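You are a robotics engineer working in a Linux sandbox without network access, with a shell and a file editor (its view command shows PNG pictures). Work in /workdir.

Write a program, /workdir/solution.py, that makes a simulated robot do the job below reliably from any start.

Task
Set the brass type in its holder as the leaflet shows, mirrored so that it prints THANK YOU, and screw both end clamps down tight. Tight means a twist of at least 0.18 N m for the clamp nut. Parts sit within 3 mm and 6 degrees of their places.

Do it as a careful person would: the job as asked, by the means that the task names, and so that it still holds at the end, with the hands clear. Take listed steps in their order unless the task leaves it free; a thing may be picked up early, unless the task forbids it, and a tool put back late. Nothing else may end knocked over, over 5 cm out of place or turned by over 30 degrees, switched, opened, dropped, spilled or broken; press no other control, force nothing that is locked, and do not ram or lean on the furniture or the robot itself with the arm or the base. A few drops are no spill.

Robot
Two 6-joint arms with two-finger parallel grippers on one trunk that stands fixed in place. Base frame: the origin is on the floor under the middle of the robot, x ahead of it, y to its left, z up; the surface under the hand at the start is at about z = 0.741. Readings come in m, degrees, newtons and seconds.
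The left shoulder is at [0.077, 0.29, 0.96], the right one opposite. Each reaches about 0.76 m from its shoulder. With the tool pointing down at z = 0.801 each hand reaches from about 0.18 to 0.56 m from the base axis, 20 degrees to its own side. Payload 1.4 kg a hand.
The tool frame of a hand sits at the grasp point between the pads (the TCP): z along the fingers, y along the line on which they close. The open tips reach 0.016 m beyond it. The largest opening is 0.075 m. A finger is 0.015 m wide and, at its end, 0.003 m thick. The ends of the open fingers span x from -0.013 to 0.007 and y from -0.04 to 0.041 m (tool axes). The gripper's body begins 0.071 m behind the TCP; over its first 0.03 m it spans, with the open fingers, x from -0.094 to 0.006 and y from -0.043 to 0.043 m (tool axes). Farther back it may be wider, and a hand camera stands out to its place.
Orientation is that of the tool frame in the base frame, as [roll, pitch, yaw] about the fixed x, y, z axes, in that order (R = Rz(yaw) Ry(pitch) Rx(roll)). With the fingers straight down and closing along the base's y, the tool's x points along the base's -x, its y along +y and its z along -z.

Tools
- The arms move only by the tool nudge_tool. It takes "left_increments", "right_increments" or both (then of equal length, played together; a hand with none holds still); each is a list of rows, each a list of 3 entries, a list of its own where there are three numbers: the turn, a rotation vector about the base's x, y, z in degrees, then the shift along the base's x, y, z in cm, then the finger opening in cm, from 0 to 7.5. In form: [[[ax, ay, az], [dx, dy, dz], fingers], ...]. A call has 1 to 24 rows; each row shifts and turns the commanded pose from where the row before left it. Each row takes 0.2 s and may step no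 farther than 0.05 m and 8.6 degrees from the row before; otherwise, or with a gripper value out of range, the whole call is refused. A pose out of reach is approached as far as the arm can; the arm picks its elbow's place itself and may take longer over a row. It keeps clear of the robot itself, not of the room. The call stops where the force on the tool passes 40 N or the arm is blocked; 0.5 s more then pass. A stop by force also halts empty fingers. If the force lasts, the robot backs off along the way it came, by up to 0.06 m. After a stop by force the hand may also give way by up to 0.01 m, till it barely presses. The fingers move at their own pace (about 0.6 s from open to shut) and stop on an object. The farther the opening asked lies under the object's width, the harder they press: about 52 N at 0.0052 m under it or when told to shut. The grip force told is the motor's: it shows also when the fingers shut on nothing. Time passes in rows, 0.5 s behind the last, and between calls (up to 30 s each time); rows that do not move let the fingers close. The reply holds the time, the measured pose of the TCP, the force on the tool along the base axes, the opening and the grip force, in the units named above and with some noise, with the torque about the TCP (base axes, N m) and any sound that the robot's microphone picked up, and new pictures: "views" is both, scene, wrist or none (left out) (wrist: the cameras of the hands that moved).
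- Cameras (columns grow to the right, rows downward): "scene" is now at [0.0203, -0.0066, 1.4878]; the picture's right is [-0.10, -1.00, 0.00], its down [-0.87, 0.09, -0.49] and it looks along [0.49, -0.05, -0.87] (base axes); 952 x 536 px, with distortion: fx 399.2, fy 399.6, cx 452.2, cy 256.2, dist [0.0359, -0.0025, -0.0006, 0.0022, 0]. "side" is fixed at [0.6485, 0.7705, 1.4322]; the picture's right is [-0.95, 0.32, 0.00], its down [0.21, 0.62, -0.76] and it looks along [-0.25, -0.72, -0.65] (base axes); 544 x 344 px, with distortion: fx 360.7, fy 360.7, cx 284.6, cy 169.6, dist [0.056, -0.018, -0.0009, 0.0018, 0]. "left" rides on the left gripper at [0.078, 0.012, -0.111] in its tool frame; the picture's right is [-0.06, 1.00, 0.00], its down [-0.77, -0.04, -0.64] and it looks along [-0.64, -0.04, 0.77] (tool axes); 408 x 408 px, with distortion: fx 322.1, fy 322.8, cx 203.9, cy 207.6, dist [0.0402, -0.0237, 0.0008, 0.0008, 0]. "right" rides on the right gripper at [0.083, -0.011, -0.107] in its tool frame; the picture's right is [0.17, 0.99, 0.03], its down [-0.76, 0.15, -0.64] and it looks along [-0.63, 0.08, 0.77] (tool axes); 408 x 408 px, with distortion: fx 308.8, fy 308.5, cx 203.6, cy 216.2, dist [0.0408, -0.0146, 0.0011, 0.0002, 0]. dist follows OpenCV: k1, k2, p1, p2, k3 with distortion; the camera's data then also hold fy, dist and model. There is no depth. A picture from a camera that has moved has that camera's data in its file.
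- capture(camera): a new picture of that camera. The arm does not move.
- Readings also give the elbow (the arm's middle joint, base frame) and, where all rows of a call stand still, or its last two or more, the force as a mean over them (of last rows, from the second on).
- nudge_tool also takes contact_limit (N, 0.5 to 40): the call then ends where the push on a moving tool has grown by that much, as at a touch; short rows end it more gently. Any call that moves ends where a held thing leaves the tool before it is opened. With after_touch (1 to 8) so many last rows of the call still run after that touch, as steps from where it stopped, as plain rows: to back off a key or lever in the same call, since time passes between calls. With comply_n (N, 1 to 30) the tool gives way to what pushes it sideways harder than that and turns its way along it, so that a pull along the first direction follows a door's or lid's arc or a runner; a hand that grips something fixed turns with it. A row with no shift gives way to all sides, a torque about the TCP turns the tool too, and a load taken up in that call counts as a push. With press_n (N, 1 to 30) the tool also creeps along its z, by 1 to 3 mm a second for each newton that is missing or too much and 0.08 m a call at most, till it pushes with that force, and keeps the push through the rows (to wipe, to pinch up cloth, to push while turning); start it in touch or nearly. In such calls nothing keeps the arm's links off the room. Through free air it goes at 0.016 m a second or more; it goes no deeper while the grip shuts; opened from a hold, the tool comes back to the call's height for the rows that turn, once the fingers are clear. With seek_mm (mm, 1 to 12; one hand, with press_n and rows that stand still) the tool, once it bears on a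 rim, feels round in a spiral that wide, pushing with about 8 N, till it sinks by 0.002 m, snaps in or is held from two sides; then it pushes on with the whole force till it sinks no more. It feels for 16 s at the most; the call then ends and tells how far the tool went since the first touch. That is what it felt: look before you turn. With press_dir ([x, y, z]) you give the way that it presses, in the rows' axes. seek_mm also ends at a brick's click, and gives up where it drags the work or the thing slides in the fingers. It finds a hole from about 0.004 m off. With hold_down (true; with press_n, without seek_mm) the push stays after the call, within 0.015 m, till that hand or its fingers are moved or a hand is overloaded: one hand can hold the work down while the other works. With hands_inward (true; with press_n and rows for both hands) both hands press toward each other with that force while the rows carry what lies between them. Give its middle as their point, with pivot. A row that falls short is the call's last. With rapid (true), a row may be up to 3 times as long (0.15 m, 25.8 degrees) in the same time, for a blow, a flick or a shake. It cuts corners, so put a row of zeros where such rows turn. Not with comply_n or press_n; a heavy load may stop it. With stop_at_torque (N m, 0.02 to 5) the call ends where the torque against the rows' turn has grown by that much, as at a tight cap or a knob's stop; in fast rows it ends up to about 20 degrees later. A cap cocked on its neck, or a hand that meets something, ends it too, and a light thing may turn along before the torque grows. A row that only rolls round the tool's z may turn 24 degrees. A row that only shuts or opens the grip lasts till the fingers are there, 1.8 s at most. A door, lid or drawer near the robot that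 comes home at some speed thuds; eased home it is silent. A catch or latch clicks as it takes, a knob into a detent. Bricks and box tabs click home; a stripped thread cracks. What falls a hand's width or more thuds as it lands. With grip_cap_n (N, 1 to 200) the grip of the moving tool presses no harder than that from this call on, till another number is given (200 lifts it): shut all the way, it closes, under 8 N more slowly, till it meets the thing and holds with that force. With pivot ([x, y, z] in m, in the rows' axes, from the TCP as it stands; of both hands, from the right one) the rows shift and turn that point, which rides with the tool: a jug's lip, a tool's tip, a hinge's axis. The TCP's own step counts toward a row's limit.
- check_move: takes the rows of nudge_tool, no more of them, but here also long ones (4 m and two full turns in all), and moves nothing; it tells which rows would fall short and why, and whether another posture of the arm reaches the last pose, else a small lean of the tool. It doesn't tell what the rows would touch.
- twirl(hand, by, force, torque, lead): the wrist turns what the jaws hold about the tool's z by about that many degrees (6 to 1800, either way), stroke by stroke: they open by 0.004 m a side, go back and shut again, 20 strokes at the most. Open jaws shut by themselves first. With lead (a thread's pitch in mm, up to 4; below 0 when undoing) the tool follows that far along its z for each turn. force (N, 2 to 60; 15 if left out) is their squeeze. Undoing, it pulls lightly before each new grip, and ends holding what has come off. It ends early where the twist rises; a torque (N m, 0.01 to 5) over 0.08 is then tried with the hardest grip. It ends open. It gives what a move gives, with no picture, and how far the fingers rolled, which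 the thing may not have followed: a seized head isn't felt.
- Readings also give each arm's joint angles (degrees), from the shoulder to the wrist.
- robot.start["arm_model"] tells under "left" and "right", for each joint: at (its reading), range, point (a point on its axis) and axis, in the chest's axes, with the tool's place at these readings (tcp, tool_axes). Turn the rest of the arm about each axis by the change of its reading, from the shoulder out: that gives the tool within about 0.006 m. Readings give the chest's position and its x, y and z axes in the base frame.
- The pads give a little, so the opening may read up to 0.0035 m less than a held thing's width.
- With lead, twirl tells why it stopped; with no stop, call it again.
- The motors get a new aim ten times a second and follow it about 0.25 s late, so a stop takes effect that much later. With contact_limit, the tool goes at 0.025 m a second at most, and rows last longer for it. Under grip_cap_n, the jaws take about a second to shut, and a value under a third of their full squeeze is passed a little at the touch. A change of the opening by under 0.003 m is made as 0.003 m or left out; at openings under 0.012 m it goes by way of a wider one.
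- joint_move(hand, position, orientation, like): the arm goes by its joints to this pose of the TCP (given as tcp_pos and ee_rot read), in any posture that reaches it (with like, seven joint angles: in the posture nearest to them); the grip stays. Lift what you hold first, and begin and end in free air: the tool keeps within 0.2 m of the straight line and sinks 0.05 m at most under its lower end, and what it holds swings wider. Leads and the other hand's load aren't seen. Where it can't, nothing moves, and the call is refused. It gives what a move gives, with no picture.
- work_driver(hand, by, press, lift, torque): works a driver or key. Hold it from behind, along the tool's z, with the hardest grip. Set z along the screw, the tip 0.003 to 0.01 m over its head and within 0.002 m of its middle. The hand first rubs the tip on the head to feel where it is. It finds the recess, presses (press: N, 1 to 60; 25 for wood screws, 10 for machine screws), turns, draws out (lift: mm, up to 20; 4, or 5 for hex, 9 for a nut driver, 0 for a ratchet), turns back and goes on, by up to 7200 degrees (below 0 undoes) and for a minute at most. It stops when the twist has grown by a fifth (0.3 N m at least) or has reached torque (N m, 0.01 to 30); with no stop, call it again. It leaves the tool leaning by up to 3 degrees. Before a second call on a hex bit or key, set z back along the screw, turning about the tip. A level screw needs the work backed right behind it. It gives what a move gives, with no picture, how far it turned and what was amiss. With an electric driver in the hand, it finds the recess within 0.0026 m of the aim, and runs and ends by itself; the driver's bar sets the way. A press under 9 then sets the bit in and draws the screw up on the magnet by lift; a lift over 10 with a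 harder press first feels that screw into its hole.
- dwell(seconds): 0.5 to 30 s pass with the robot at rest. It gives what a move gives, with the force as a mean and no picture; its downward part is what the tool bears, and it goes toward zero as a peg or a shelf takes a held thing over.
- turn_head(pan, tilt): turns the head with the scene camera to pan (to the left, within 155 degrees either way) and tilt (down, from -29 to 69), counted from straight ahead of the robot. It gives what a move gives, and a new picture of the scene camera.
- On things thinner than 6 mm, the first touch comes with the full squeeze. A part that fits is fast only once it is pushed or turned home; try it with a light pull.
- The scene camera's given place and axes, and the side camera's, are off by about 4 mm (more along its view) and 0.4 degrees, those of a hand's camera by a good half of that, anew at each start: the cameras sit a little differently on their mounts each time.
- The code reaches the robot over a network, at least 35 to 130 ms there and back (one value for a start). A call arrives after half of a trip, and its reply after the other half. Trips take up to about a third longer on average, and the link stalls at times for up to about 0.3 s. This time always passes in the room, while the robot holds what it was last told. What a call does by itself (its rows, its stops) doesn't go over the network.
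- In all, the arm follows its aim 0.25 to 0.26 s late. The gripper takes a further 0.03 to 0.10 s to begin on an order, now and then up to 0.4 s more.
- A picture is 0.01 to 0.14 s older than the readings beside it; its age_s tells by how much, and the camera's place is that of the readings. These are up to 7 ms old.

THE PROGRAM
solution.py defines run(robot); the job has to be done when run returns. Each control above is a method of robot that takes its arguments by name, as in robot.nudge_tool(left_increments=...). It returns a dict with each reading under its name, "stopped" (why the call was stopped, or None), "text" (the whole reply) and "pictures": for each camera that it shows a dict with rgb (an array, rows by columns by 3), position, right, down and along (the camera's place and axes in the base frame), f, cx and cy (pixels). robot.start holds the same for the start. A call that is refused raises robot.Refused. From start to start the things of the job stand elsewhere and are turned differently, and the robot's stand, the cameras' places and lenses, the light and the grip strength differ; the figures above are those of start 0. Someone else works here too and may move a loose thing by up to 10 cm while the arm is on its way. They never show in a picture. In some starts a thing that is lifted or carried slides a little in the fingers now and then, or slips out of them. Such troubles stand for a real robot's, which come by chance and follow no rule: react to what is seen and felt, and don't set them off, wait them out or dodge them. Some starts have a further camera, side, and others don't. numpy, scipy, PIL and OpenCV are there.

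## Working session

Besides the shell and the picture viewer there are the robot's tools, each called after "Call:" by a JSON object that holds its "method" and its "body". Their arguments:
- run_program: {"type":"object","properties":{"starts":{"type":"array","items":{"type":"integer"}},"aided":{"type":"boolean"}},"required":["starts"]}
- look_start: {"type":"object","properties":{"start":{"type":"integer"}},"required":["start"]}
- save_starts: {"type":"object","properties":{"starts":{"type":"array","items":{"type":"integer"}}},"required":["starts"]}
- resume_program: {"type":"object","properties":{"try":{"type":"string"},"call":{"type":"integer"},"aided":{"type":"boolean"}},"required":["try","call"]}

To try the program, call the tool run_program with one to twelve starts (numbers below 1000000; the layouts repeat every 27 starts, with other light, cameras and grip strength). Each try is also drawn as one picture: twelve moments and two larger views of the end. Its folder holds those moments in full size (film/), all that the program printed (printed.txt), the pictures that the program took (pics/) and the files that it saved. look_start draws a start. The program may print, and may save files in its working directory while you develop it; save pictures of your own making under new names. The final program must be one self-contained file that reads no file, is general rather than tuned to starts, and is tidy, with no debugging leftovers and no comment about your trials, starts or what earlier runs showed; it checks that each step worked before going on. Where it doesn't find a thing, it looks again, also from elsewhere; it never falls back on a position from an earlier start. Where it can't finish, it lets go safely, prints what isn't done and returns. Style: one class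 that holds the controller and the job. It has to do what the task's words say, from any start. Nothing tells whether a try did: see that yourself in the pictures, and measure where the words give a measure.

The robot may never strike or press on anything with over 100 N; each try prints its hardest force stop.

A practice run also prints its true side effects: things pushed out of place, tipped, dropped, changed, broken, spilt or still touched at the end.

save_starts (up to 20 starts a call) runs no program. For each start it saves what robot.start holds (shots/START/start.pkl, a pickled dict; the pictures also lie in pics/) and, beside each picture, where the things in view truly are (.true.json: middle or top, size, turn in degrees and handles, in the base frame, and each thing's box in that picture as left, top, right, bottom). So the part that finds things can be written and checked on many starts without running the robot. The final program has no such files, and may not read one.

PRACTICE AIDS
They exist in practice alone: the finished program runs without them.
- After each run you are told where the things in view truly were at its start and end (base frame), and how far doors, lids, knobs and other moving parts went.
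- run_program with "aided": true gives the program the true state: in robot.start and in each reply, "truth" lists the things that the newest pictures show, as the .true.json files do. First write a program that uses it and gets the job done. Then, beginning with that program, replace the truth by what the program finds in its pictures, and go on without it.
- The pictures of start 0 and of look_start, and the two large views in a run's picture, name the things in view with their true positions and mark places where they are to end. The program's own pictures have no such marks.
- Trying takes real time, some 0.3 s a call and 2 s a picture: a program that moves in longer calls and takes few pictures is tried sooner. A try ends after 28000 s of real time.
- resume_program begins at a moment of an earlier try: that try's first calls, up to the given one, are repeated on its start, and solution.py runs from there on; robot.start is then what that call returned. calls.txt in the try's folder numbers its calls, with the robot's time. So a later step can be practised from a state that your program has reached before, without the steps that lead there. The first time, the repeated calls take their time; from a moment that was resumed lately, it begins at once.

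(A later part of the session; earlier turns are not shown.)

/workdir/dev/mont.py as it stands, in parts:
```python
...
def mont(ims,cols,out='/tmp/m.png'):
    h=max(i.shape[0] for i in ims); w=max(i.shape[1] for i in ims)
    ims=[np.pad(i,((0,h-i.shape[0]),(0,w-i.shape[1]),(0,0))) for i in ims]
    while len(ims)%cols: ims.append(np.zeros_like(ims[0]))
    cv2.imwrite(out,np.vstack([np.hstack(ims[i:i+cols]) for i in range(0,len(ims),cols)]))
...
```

```bash
cd /workdir; cat src/60_control.py src/62_move.py; cat dev/logger.py dev/build.py
```

```text
# ---------------------------------------------------------------- the controller and the job

class Setback(Exception):
    """A step that did not work."""


class Typesetter:
    """Moves both arms, keeps the estimate of the bench up to date and does the job step by step."""

    def __init__(self, robot):
        self.robot = robot
        self.belief = Record(mean=np.zeros(0), spread=np.zeros((0, 0)))
        self.arms = [self.make_arm(hand, side) for hand, side in (("left", 1), ("right", -1))]
        self.bench_slot = add_unknowns(self.belief, [NOMINAL_BENCH], [10 * MM])
        self.head_slots = add_unknowns(self.belief, np.zeros(6), np.r_[3 * MM, 3 * MM, 5 * MM, np.full(3, 0.3 * DEG)])
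        self.holder_slots = add_unknowns(self.belief, np.zeros(4), np.ones(4))
        self.parts, self.steps, self.fumbles, self.shaken, self.zigzag = [], leaflet(), [], False, 90 * DEG
        self.first_view = self.room = None
        self.take_readings(robot.start)

    def make_arm(self, hand, side):
        start = self.robot.start
        chain = make_chain(start["arm_model"][hand], pose(start["chest position"], np.transpose(start["chest axes"])))
        arm = Record(hand=hand, side=side, chain=chain, slots=add_unknowns(self.belief, 0 * ARM_SIGMA, ARM_SIGMA),
                     joints=chain.zero, command=chain.zero, lag=FRICTION_LAG.copy(), opening=FULL_OPENING, passed=(),
                     mount=None, mount_spread=MOUNT_SPREAD, parked=False, adrift=True, held=None, grip=None, looks=None)
        for swing, reach in ((-40, 0.42), (0, 0.35)):
            joints = solve_joints(chain, polar_pose(chain, side * swing * DEG, reach, 0.8))
            assimilate(self.belief, lambda mean: true_pose(chain, mean[arm.slots], joints), arm.slots,
                       forward(chain, joints), np.diag([1, 1, 1, 0, 0, 0]) / (7 * MM) ** 2)
        return arm

    # ------------------------------------------------------------ readings and estimates

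    def call(self, control, **arguments):
        reply = getattr(self.robot, control)(**arguments)
        self.take_readings(reply)
        return reply

    def take_readings(self, reply):
        for arm in self.arms:
            if arm.hand + "_tcp_pos" not in reply:
                continue
            arm.reading = pose(reply[arm.hand + "_tcp_pos"],
                               Rotation.from_euler("xyz", reply[arm.hand + "_ee_rot"], degrees=True).as_matrix())
            coarse = np.array(reply[arm.hand + "_joint angles"])[MOVING_JOINTS] * DEG
            motors = solve_joints(arm.chain, arm.reading)
            if motors is None or np.abs(motors - coarse).max() > 0.4 * DEG:
                motors = coarse
            joints = arm.joints
            for passed in (motors,) if reply.get("stopped") else (*arm.passed, motors):
                joints = np.clip(joints, passed - BACKLASH, passed + BACKLASH)
            moved = (np.abs(joints - arm.joints) - 0.15 * DEG).clip(0)
            kept = np.exp(-moved / (4 * DEG) - moved.sum() / (60 * DEG))
            fade_unknowns(self.belief, arm.slots[PLAY], kept, PLAY_SIZE)
            arm.joints, arm.passed = joints, ()
            arm.width, arm.twist = reply[arm.hand + "_width"], reply[arm.hand + "_wrist_torque"][2]
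            if reply.get("stopped"):
                arm.command, arm.adrift = motors, True

    def tool(self, arm, mean=None):
        return true_pose(arm.chain, (self.belief.mean if mean is None else mean)[arm.slots], arm.joints)

    def joints_for(self, arm, tool):
        return readings_for(arm.chain, self.belief.mean[arm.slots], tool)

    def bench(self, mean=None):
        return (self.belief.mean if mean is None else mean)[self.bench_slot[0]]

    def standing(self, slots, level, mean=None):
        x, y, rise, yaw = (self.belief.mean if mean is None else mean)[slots]
        return upright((x, y, self.bench(mean) + level + rise), yaw)

    def relocate(self, slots, place, shift, turn, rise=0.0):
        """Begins a thing's estimate anew from this place, with so much doubt."""
        reset_unknowns(self.belief, slots, [*place[:2, 3], 0, yaw_of(place)], [shift, shift, rise, turn])

    def add_part(self, name, point, level=0.0):
        self.parts.append(Record(name=name, level=level, slots=add_unknowns(self.belief, [*point[:2], 0, 0], [0] * 4)))
        return self.parts[-1]

    def forget(self, part):
        self.parts = [other for other in self.parts if other is not part]

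    def holder(self, mean=None):
        return self.standing(self.holder_slots, PLATE_THICKNESS, mean)

    def place_of(self, part, mean=None):
        return self.standing(part.slots, part.level, mean)

    def middle_of(self, part):
        return apply(self.place_of(part), (*PLANS[part.name][0][:2], 0))

    def remoteness(self, point):
        return min(polar_of(arm.chain, pose(point))[1] for arm in self.arms)

    def lying(self):
        return [part for part in self.parts if all(part is not arm.held for arm in self.arms)]

    def obstacles(self, but=None):
        return np.vstack([ground_plan("holder", self.holder())]
                         + [ground_plan(part.name, self.place_of(part)) for part in self.lying() if part is not but])

    # ------------------------------------------------------------ moving

    def anchor(self, arm, joints):
        """Commands the pose outright, so that the rows that follow start from a known one."""
        tool = forward(arm.chain, joints)
        reply = self.call("joint_move", hand=arm.hand, position=tool[:3, 3].tolist(),
                          orientation=Rotation.from_matrix(tool[:3, :3]).as_euler("xyz", degrees=True).tolist())
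        if reply["stopped"]:
            raise Setback(reply["stopped"])
        arm.command, arm.adrift = joints, False

    def drive(self, arm, commands, opening=None, passed=(), **stop):
        """Sends the joint commands as rows; False if a stop on torque, when asked for, ended them."""
        arm.opening, arm.parked = arm.opening if opening is None else min(opening, FULL_OPENING), False
        path = bridged(arm.chain, [arm.command, *commands])
        for first in range(0, len(path) - 1, MOST_ROWS):
            last = min(first + MOST_ROWS, len(path) - 1)
            rows = [[(step[3:] / DEG).tolist(), (100 * step[:3]).tolist(), 100 * arm.opening]
                    for step in steps_along(arm.chain, path[first:last + 1])]
            arm.passed = passed if last == len(path) - 1 else ()
            reply = self.call("nudge_tool", **{arm.hand + "_increments": rows}, **stop)
            if reply["stopped"]:
                self.say("STOPPED", reply["stopped"])
                if stop and "torque" in reply["stopped"]:
                    return False
                raise Setback(reply["stopped"])
            arm.command = path[last]
            if "out of reach" in reply["text"]:
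                self.anchor(arm, arm.command)
        return True

    def set_fingers(self, arm, opening):
        self.drive(arm, [arm.command] * 2, opening)

    def reach(self, arm, tool):
        """The joint readings for the pose, or for one that leans out as little farther as the arm needs."""
        across = rotation(polar_of(arm.chain, tool)[0] * EZ) @ EY
        for lean in np.arange(16) * DEG:
            joints = self.joints_for(arm, turned(tool, -lean * across, tool[:3, 3]))
            if freedom(arm.chain, joints) >= 0:
                return joints
        raise Setback(f"a pose is beyond the {arm.hand} arm's reach")

    def follow(self, arm, tools, pace=1.0, opening=None, **stop):
        """Leads the tool through the poses, asking as much more of each joint as friction holds it back."""
        path = [self.reach(arm, tool) for tool in tools]
        commands, strain, reached, run = [], arm.command - arm.joints, arm.joints, np.zeros(6)
        for joints in eased(arm.chain, [arm.joints, *path], pace):
            step = np.where(np.abs(joints - reached) > 0.12 * DEG, joints - reached, 0)
            strain = np.select([step > 0, step < 0], arm.lag, strain)
            reached, run = reached + step, np.where(step * run < 0, step, run + step)
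            commands.append(joints + strain)
        finished = self.drive(arm, commands + commands[-1:], opening, path[:-1], **stop)
        if not stop:
            surprise = (arm.command - arm.joints - arm.lag).clip(-0.4 * DEG, 0.4 * DEG)
            arm.lag += 0.25 * np.array([run > 3 * DEG, run < -3 * DEG]) * surprise
        return finished

    def glide(self, arm, tool, pace=0.3):
        """Moves the tool straight to the pose."""
        start = self.tool(arm)
        step = mismatch(start, tool)
        count = 1 + int(strides(step, 10 * MM, 5 * DEG))
        self.follow(arm, [shifted(turned(start, share * step[3:], start[:3, 3]), share * step[:3])
                          for share in np.arange(1, count + 1) / count], pace)

    def lower(self, arm, tool, point=TIP * EZ):
        """Lets the tool down by small steps, steering a point of it with the wrist, till it is at the pose or borne."""
        outward = rotation(polar_of(arm.chain, tool)[0] * EZ)
        way, heights = np.sign(arm.command - arm.joints - arm.lag.mean(0))[4], []
        while len(heights) < 5 or heights[-5] - heights[-1] > 1.2 * MM:
            radial, sideways, rise = (apply(tool, point) - apply(self.tool(arm), point)) @ outward
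            self.say("     lower", -np.array([radial, sideways, rise]) * 1e3, (arm.command - arm.joints) / DEG)
            in_line = np.hypot(radial, sideways) < 1.4 * MM + max(-rise, 0) / 2
            if in_line and rise > -0.8 * MM:
                return
            slopes, command = outward.T @ slopes_at(arm.chain, arm.joints, point)[:3], arm.command.copy()
            if abs(sideways) > 0.3 * MM:
                change = np.clip(0.7 * sideways / slopes[1, 4], -0.4 * DEG, 0.4 * DEG)
                command[4] += change + (np.sign(change) - way) * 0.15 * DEG
                way = np.sign(change)
            push = 0.55 * radial
            if abs(radial) > 1 * MM:
                command[3] += np.sign(radial) * np.clip(0.4 * abs(radial), 0.7 * MM, 1.6 * MM) / slopes[0, 3]
                push = 0
            shift = outward @ [push, 0, -1.4 * MM * in_line]
            command = solve_joints(arm.chain, shifted(forward(arm.chain, command), shift))
            if freedom(arm.chain, command) < 0:
                return
            self.drive(arm, [command] * 2)
            heights.append(apply(self.tool(arm), point)[2])

    def headroom(self, arm, tool, joints):
        """The hand's distance from the robot's own stand and from the cards, which lean back as they rise."""
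        wrist = true_pose(arm.chain, self.belief.mean[arm.slots], np.r_[joints[:4], 90 * DEG, 0])
        points = np.vstack([apply(tool, hand_skin(arm.mount, 35 * MM)), apply(wrist, WRIST_SKIN)])
        shadows = points - (CARD_SLOPE * (points[:, 2:] - self.bench()) + 7 * MM) * EX
        return min(self.room[map_cells(shadows)].min(), points[:, 0].min() - STAND_FRONT)

    def route(self, arm, start, end):
        """Poses on an arc about the arm's stand, drawn in or out as far as it takes to pass the cards and the robot."""
        first, last = polar_of(arm.chain, start), polar_of(arm.chain, end)
        count = 3 + int(np.abs((last - first) / [4 * DEG, 0.02, 0.02, 10 * DEG, 6 * DEG, 6 * DEG]).max())
        shares, best, widest = np.linspace(0, 1, count)[1:-1], None, -1
        for inward in (0, 0.03, -0.03, 0.06, -0.06, 0.1, -0.1, 0.15, -0.15):
            polars = first + shares[:, None] * (last - first)
            polars[:, 1] -= inward * np.sqrt(np.sin(np.pi * shares))
            tools = [polar_pose(arm.chain, *polar) for polar in polars]
            path = [self.joints_for(arm, tool) for tool in tools]
            if min(freedom(arm.chain, joints) for joints in path) < 0:
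                continue
            room = min(self.headroom(arm, tool, joints) for tool, joints in zip(tools, path))
            if room > widest + 3 * MM:
                best, widest = tools, room
            if widest > 40 * MM:
                break
        if widest <= 0:
            raise Setback(f"there is no free way for the {arm.hand} arm")
        return best + [end]

    def raised(self, tool):
        return shifted(tool, max(self.bench() + TRAVEL_HEIGHT - tool[2, 3], 0) * EZ)

    def travel(self, arm, tool, opening=None):
        """Moves the tool up, across and down to the pose."""
        start, end = self.raised(self.tool(arm)), self.raised(tool)
        if start[2, 3] > self.tool(arm)[2, 3] + 15 * MM:
            self.glide(arm, start)
        if arm.adrift:
            self.anchor(arm, arm.command)
        self.follow(arm, self.route(arm, start, end), 0.7 if arm.held else 1.0, opening)
        if end[2, 3] > tool[2, 3]:
            self.glide(arm, tool)

    def park(self, arm):
        if arm.parked:
            return
        tool = pose((0.3, 0.47 * arm.side, 1.0), tool_axes(30 * DEG * arm.side, 0))
        if self.tool(arm)[2, 3] < tool[2, 3] - 0.06:
            self.travel(arm, tool)
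        self.anchor(arm, solve_joints(arm.chain, tool))
        arm.parked = True

    def use(self, arm):
        """Clears the bench for this arm."""
        for other in self.arms:
            if other is not arm:
                self.park(other)
import pickle,traceback,copy,time
np.set_printoptions(precision=1,suppress=True,linewidth=220)
U6=np.array([1e3]*3+[1/DEG]*3)
def tname(t):
    n=t['name']; return 'nut' if 'nut' in n else 'clamp' if 'clamp' in n else 'heart' if 'heart' in n else n.split()[1].upper() if 'letter' in n else None
class Logged(Typesetter):
    def __init__(s,robot):
        s.log=[]; s.n=0; s.notes=open('notes.txt','w'); s.t=0; s.truth=[]; s.t0=time.time(); s.npic=0
        s.rec('start',{},robot.start); s.robot=robot
        if 'RESUME' not in globals(): super().__init__(robot)
        g=globals(); fs,fh=fit_shape,fit_holder; names={id(v):k for k,v in SHAPES.items()}
        def fs2(view,outline,guess,spread,blockers=()):
            if id(outline) in names: s.log[-1].setdefault('args',[]).append((names[id(outline)],guess,spread,[*view.blockers,*blockers]))
            return fs(view,outline,guess,spread,blockers)
        def fh2(view,guess,spread,blockers):
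            s.log[-1].setdefault('args',[]).append(('holder',guess,spread,[*view.blockers,*blockers])); return fh(view,guess,spread,blockers)
        g['fit_shape'],g['fit_holder']=fs2,fh2; am=assimilate
        def am2(*a,**k):
            ok=am(*a,**k)
            if not ok: s.say('GATED')
            return ok
        g['assimilate']=am2
    def say(s,*a): print(f'[{s.n}]',*(round(float(x),2) if isinstance(x,(float,np.floating)) else x for x in a),file=s.notes,flush=True)
    def rec(s,name,kw,r):
        d={k:v for k,v in r.items() if k!='pictures'}
        d['pictures']={c:{k:v for k,v in p.items() if k!='rgb'} for c,p in r['pictures'].items()}
        s.npic+=len(d['pictures'])
        if r.get('truth') and d['pictures']: s.truth=r['truth']
        s.log.append(dict(n=s.n,name=name,kw=kw,r=d,fits=[])); s.t=r.get('t',s.t)
        for l in r.get('text','').splitlines():
            if any(w in l.lower() for w in ('sound','heard','short','thud','crack','click')): s.say('TEXT',l[:200])
    def call(s,control,**kw):
        s.n+=1; r=super().call(control,**kw); s.rec(control,kw,r)
        s.log[-1]['q']={a.hand:a.joints.copy() for a in s.arms}; s.log[-1]['tool']={a.hand:s.tool(a) for a in s.arms}
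        return r
    def drive(s,arm,commands,*a,**k):
        try: return super().drive(arm,commands,*a,**k)
        finally: s.log[-1]['cmd']={a.hand:a.command.copy() for a in s.arms}; s.log[-1]['hand']=arm.hand
    def note(s,tag,fit,guess,view):
        fit.count=len(fit.debug[0]) if hasattr(fit,'debug') else 0
        s.say('    fit',tag,f'{fit.share:.2f}',fit.count,between(guess,fit.pose)*U6)
        if fit.count: s.log[-1]['fits'].append(dict(tag=tag,pose=fit.pose,px=project(view,apply(fit.pose,fit.debug[0][:,:3])).astype(np.float32),w=fit.debug[4].astype(np.float32),share=fit.share,guess=guess))
        s.log[-1]['camera']=view.camera(s.belief.mean); s.log[-1]['mount']={a.hand:a.mount for a in s.arms}; s.log[-1]['holder']=s.holder(); s.log[-1]['width']={a.hand:a.width for a in s.arms}
    def note_chart(s,b,covered,big,tall):
        im=b.image[:,:,::-1].clip(0,255).astype(np.uint8).copy(); im[big>0,0]=255; im[tall>0,2]=255; im[tall>0,1]//=2; im[covered>0,2]=200
        for p in loose_things(b,covered,big): r,c=map_cells(p); cv2.circle(im,(int(c),int(r)),10,(255,0,255),1)
        cv2.imwrite(f'chart{s.n}.png',im.transpose(1,0,2)[::-1,::-1])
    def checkpoint(s,tag):
        keep={k:v for k,v in vars(s).items() if k not in ('robot','log','notes','t0','npic')}
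        if s.first_view: keep['first_view']=Record(**{**vars(s.first_view),'camera':None,'image':cv2.imencode('.jpg',s.first_view.image.astype(np.uint8))[1]})
        pickle.dump(keep,open(f'cp{s.n}.pkl','wb')); s.say('CHECKPOINT',tag)
    def prepare(s):
        return 'RESUME' in globals() or super().prepare()
    def restore(s):
        import base64
        s.fumbles=[]; s.shaken=False
        vars(s).update(pickle.loads(base64.b64decode(RESUME))); s.log[0]['n']=s.n
        v=s.first_view; v.image=cv2.imdecode(v.image,1).astype(np.float32); v.camera=lambda mean: v.pose@screw(mean[s.head_slots])
    def save(s):
        pickle.dump(s.log,open('log.pkl','wb')); print(f'calls {s.n} pics {s.npic} t {s.t:.0f} real {time.time()-s.t0:.0f} cpu {time.process_time():.0f}')
JOB=Logged
def run(robot):
    j=JOB(robot)
    if 'RESUME' in globals(): j.restore()
    try: j.work()
    except Exception: print(traceback.format_exc()[-700:])
    finally: j.save()
import glob,sys,re
s=''.join(open(f).read() for f in sorted(glob.glob('/workdir/src/*.py')))
res=[a[7:] for a in sys.argv if a.startswith('resume=')]; sys.argv=[a for a in sys.argv if not a.startswith('resume=')]
if res:
    import base64
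    run,n=res[0].split(':'); s+='\nRESUME=%r\n'%base64.b64encode(open(f'/workdir/runs/{run}/cp{n}.pkl','rb').read())
if len(sys.argv)>1:
    s=s.replace('share=float(np.average(found, weights=edges[:, 7])))','share=float(np.average(found, weights=edges[:, 7])), debug=(edges, pixels, normals, offsets, weights))')
    s+='\n\n'+open('/workdir/dev/logger.py').read()+''.join('\n'+open(f).read() for f in sys.argv[1:] if f!='-')
else:
    s=''.join(l for l in s.splitlines(True) if not re.match(r'\s*self\.(note\w*|say|checkpoint)\(',l))
compile(s,'solution.py','exec')
open('/workdir/solution.py','w').write(s)
```

```bash
cd /workdir; ls runs/056_start1205/pics | grep png | sed -n '1,5p;200,205p;$p'; cat dev/mont.py; cat dev/core.py; cat dev/x_flip.py dev/x_nut.py; cat dev/t_rim2.py; cat runs/056_start1205/pics/$(ls runs/056_start1205/pics | grep json | sed -n 300p) | head -c 700
```

```text
000_left.png
000_right.png
000_scene.png
000_side.png
003_scene.png
1712_scene.png
1713_scene.png
1714_scene.png
1717_left.png
1719_left.png
1727_left.png
992_right.png
import sys,cv2,numpy as np
def mont(ims,cols,out='/tmp/m.png'):
    h=max(i.shape[0] for i in ims); w=max(i.shape[1] for i in ims)
    ims=[np.pad(i,((0,h-i.shape[0]),(0,w-i.shape[1]),(0,0))) for i in ims]
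    while len(ims)%cols: ims.append(np.zeros_like(ims[0]))
    cv2.imwrite(out,np.vstack([np.hstack(ims[i:i+cols]) for i in range(0,len(ims),cols)]))
if __name__=='__main__':
    cols=int(sys.argv[1]); sc=float(sys.argv[2]); ims=[]
    for f in sys.argv[3:]:
        i=cv2.imread(f)
        if f.endswith('left.png') or f.endswith('right.png'): i=i[::-1,::-1].copy()
        i=cv2.resize(i,None,fx=sc,fy=sc,interpolation=cv2.INTER_CUBIC if sc>1 else cv2.INTER_AREA)
        cv2.putText(i,f.split('/')[-1][:-4],(3,14),0,0.5,(255,0,255),1)
        ims.append(i)
    mont(ims,cols)
import glob as _g
for _f in sorted(_g.glob('/workdir/src/[1-5]*.py')): exec(compile(open(_f).read().replace('share=float(np.average(found, weights=edges[:, 7])))','share=float(np.average(found, weights=edges[:, 7])), debug=(edges, pixels, normals, offsets, weights))'),_f,'exec'))
import pickle,json,glob,time,sys
from mont import mont
np.set_printoptions(precision=4,suppress=True,linewidth=170)
def loadrun(run):
    L=pickle.load(open(f'/workdir/runs/{run}/log.pkl','rb'))
    F={c:sorted(glob.glob(f'/workdir/runs/{run}/pics/*_{c}.png'),key=lambda f:int(f.split('/')[-1].split('_')[0])) for c in ('left','right','scene','side')}
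    k={c:0 for c in F}
    for e in L:
        for c,p in e['r']['pictures'].items():
            p['file']=F[c][k[c]]; k[c]+=1
    return L
def pic(p): return dict(p,rgb=cv2.imread(p['file'])[:,:,::-1].copy())
def read_pose(r,h): return pose(r[h+'_tcp_pos'],Rotation.from_euler('xyz',r[h+'_ee_rot'],degrees=True).as_matrix())
def tname(t):
    n=t['name']; return 'nut' if 'nut' in n else 'clamp' if 'clamp' in n else 'heart' if 'heart' in n else n.split()[1].upper() if 'letter' in n else None
def tpose(t,z):
    P=upright([*t['centre'][:2],z],t['yaw']*DEG)
    return P@pose((CLAMP_NOSE-CLAMP_TAIL)/2*EX) if tname(t)=='clamp' else P
def draw(view,fits,sc=2,crop=None,size=None):
    i=cv2.resize(view.image[:,:,::-1].clip(0,255).astype(np.uint8),None,fx=sc,fy=sc,interpolation=cv2.INTER_CUBIC)
    for f in fits:
        if not f.count: continue
        e=f.debug[0]; px=project(view,apply(f.pose,e[:,:3])); w=f.debug[4]
        for u,k in zip(px,w): cv2.circle(i,tuple(np.round(((u+.5)*sc-.5)*16).astype(int)),14,(255,0,255) if k>.2 else (255,255,0),-1,cv2.LINE_AA,4)
    if crop is not None:
        u=((crop[:2]+.5)*sc).astype(int); r=int(crop[2]*sc); i=np.pad(i,((400,400),(400,400),(0,0)))[u[1]+400-r:u[1]+400+r,u[0]+400-r:u[0]+400+r]
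    if size: i=cv2.resize(i,(size,size),interpolation=cv2.INTER_AREA)
    return i[::-1,::-1].copy()
def jac(ch,q):
    T=forward(ch,q); return np.transpose([mismatch(T,forward(ch,q+1e-6*u))/1e-6 for u in np.eye(6)])
def chains(L): return {h:make_chain(L[0]['r']['arm_model'][h],pose(L[0]['r']['chest position'])) for h in ('left','right')}
class G(Logged):
    def true(s,name): return [(t['centre'],t['yaw'],t['tilt']) for t in s.truth if tname(t)==name]
    def work(s):
        s.persist(s.prepare); s.persist(s.gather)
        k=int(abs(s.robot.start['left_tcp_pos'][0])*1e4)
        nut=[p for p in s.parts if p.name=='nut'][k%2]
        def flip():
            m=s.plan_roll(nut)
            if not m.final: s.shift(nut,s.plan(nut,m.place)); return False
            s.turn_over(nut,m); return True
        print('flip',s.persist(flip),nut.name,s.n,[t[2] for t in s.true('nut')]); s.forget(nut)
        def right():
            s.take_stock()
            if s.missing():
                s.lost=getattr(s,'lost',0)+1; print('lost',s.missing()); return s.lost>1
            p=[p for p in s.loose() if p.name not in STOCK]
            if not p: return True
            s.stand_up(p[0]); s.say('TRUE',p[0].name,s.true(kind_of(p[0].name)))
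        print('back',s.persist(right),s.n,[t[2] for t in s.true('nut')])
        name=ROW[k%9]; mode=int(abs(s.robot.start['left_tcp_pos'][1])*1e4)%5; part=[p for p in s.parts if p.name==name][0]
        goal=s.holder()@[upright((0,0,BEVEL),0),upright((.03,.006,RAIL_HEIGHT),0),upright((-.04,.034,BEVEL),.3),upright((0,-.02,RAIL_HEIGHT),.2),upright((-.05,0,RAIL_HEIGHT),.7)][mode]
        def strand():
            m=s.plan(part,goal)
            if not m.final: s.shift(part,m); return False
            s.pick(part,m); s.set_down(m.arm,m.place); s.open_up(m.arm); s.forget(part); return True
        print('strand',name,mode,s.persist(strand),s.n,s.true(name))
        print('back',s.persist(right),s.n,s.true(name)); s.persist(s.stand_back)
JOB=G
class G(Logged):
    def onrim(s):
        nut=[p for p in s.loose() if p.name=='nut'][0]
        move=s.plan_roll(nut); arm=move.arm
        if not move.final:
            s.shift(nut,s.plan(nut,move.place)); return False
        s.pick(nut,move)
        place=s.place_of(nut)@upright(0,move.heading)
        s.set_down(arm,place@tipping('nut',85*DEG)@upright(0,-move.heading)); s.open_up(arm)
        s.glide(arm,s.raised(s.tool(arm))); s.forget(nut); return True
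    def mend(s):
        s.take_stock()
        s.say('STOCK',[(p.name,s.place_of(p)[:2,3]*1e3) for p in s.parts if p.name and 'nut' in p.name],s.missing(),[(t['centre'],t['tilt']) for t in s.truth if tname(t)=='nut'])
        if s.missing(): raise Setback('missing')
        odd=[p for p in s.loose() if p.name not in STOCK]
        if odd: s.stand_up(odd[0])
        return not odd
    def work(s):
        s.persist(s.prepare); s.take_stock()
        for k in range(3):
            s.persist(s.onrim); s.say('ONRIM',[(t['centre'],t['tilt']) for t in s.log[-1]['r']['truth'] if tname(t)=='nut']); print(s.persist(s.mend))
        s.persist(s.stand_back); s.look_with_head((0,58))
JOB=G
from core import *
import collections
np.set_printoptions(precision=1,suppress=True)
V=pickle.load(open('/tmp/rimviews.pkl','rb')); seen=collections.Counter(); ims=[]; neg=collections.defaultdict(list)
for v in V:
    key=(v['run'],tuple(np.round(v['mid'][:2,3]/0.03))); seen[key]+=1
    if seen[key]>3: continue
    w=make_view(pic(v['p'])); w.blockers=hand_solids(v['mount'],v['width']); mid=inverse(v['cam'])@v['mid']; t=v['t']
    score,place=match_block(w,mid,16*MM,ON_RIM,lambda i:-greenness(i))
    fits=[fit_shape(w,SHAPES[ON_RIM],place@upright(0,a),ROUGH) for a in (0,np.pi)]
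    kind=(tname(t),round(t['tilt']/90)) if t else None
    if kind==('nut',1):
        print(v['run'],v['n'],round(score,2),[(round(f.share,2),round(fluting(w,f.pose),2),round(yaw_of(v['cam']@f.pose)/DEG),((v['cam']@f.pose)[:2,3]-t['centre'][:2])*1e3) for f in fits],t['yaw'],t['tilt'])
        f=max(fits,key=lambda f:f.share); f.count=hasattr(f,'debug'); ims.append(draw(w,[f],4,np.r_[project(w,apply(place,12*MM*EZ)),40],160))
    else: neg[kind].append((round(score,2),round(max(f.share for f in fits),2),round(max(fluting(w,f.pose) for f in fits),2))[::-1])
for k in neg: print(k,sorted(neg[k])[::-1][:4])
ims+=[ims[0]*0]*(-len(ims)%9)
cv2.imwrite('/tmp/m.png',np.vstack([np.hstack(ims[i:i+9]) for i in range(0,len(ims),9)]))
{"position": [0.2368, -0.0087, 0.9258], "right": [-0.2024, 0.9786, -0.0379], "down": [0.8073, 0.1886, 0.5592], "along": [0.5543, 0.0826, -0.8282], "f": 302.5, "cx": 210.1, "cy": 204.7, "fy": 303.3, "dist": [0.0218, -0.0055, 0.0005, -0.0013, 0], "model": "radial", "age_s": 0.033}
```

```bash
cd /workdir/dev; python3 - <<'E'
import glob,cv2
from mont import mont
fs=sorted(glob.glob('../runs/056_start1205/pics/*_left.png')+glob.glob('../runs/056_start1205/pics/*_right.png'),key=lambda f:int(f.split('/')[-1].split('_')[0]))
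fs=[f for f in fs if int(f.split('/')[-1].split('_')[0])>1150]
print(len(fs))
ims=[]
for f in fs[::10][:48]:
    i=cv2.resize(cv2.imread(f)[::-1,::-1].copy(),(200,200),interpolation=cv2.INTER_AREA); cv2.putText(i,f.split('/')[-1][:-4],(3,14),0,0.5,(255,0,255),1); ims.append(i)
mont(ims,8)
E
```

```text
457
```

View /tmp/m.png

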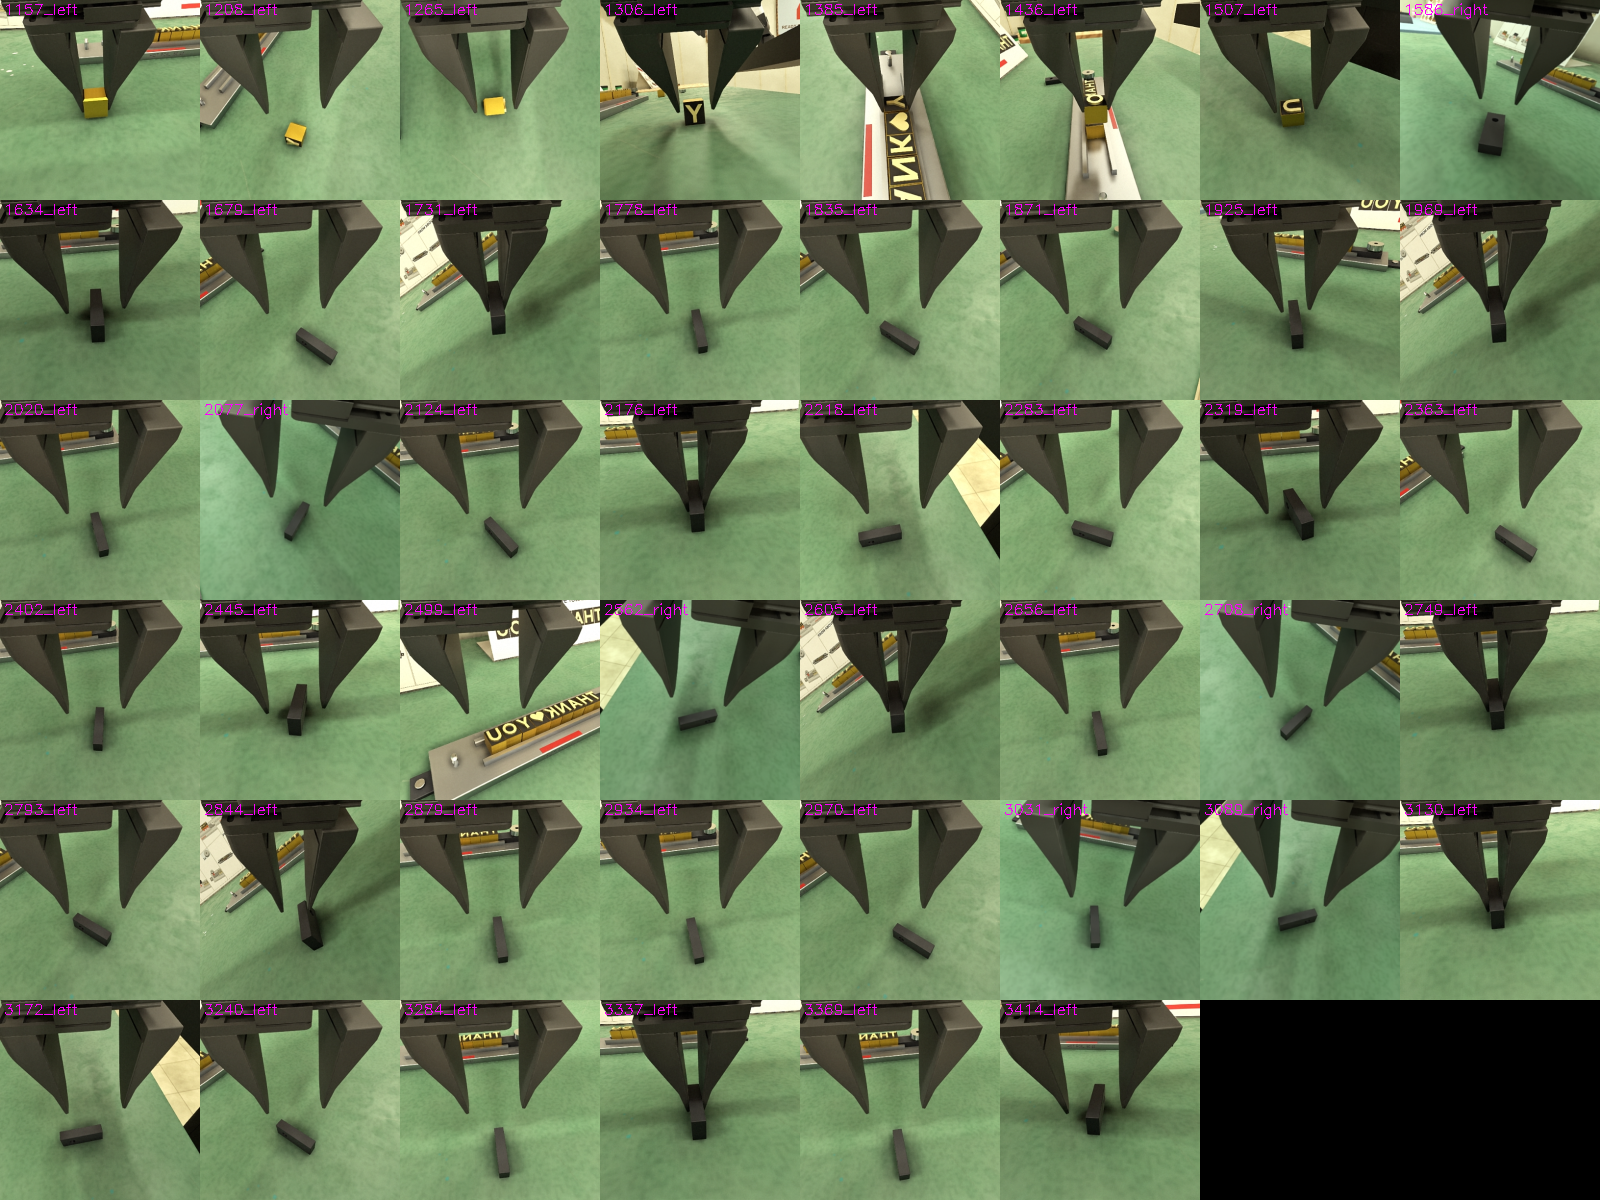

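```bash
cd /workdir/dev; python3 - <<'E'
import glob,cv2,numpy as np
from mont import mont
fs=sorted(glob.glob('../runs/056_start1205/pics/*_left.png')+glob.glob('../runs/056_start1205/pics/*_right.png'),key=lambda f:int(f.split('/')[-1].split('_')[0]))
fs=[f for f in fs if int(f.split('/')[-1].split('_')[0])>1570]
ims=[]
for f in fs:
    i=cv2.imread(f)[::-1,::-1].copy()
    g=np.log((i[...,1]+8.)/(i[...,2]+8.))
    m=((g<0.06)&(i.mean(2)<90)).astype(np.uint8)
    n,l,st,c=cv2.connectedComponentsWithStats(m)
    for k in range(1,n):
        x,y,w,h,a=st[k]
        if y>150 and 1800<a<6000 and w>1.5*h and 60<c[k][0]<348 and c[k][1]<368:
            cx,cy=c[k].astype(int); cr=i[cy-40:cy+40,cx-60:cx+60]
            cr=cv2.resize((255*(cr/255.)**0.6).astype(np.uint8),None,fx=2.5,fy=2.5,interpolation=cv2.INTER_CUBIC); cv2.putText(cr,f.split('/')[-1][:-4],(3,14),0,0.5,(255,0,255),1); ims.append(cr)
print(len(ims)); mont(ims[::max(1,len(ims)//20)][:20],5)
E
```

```text
71
```

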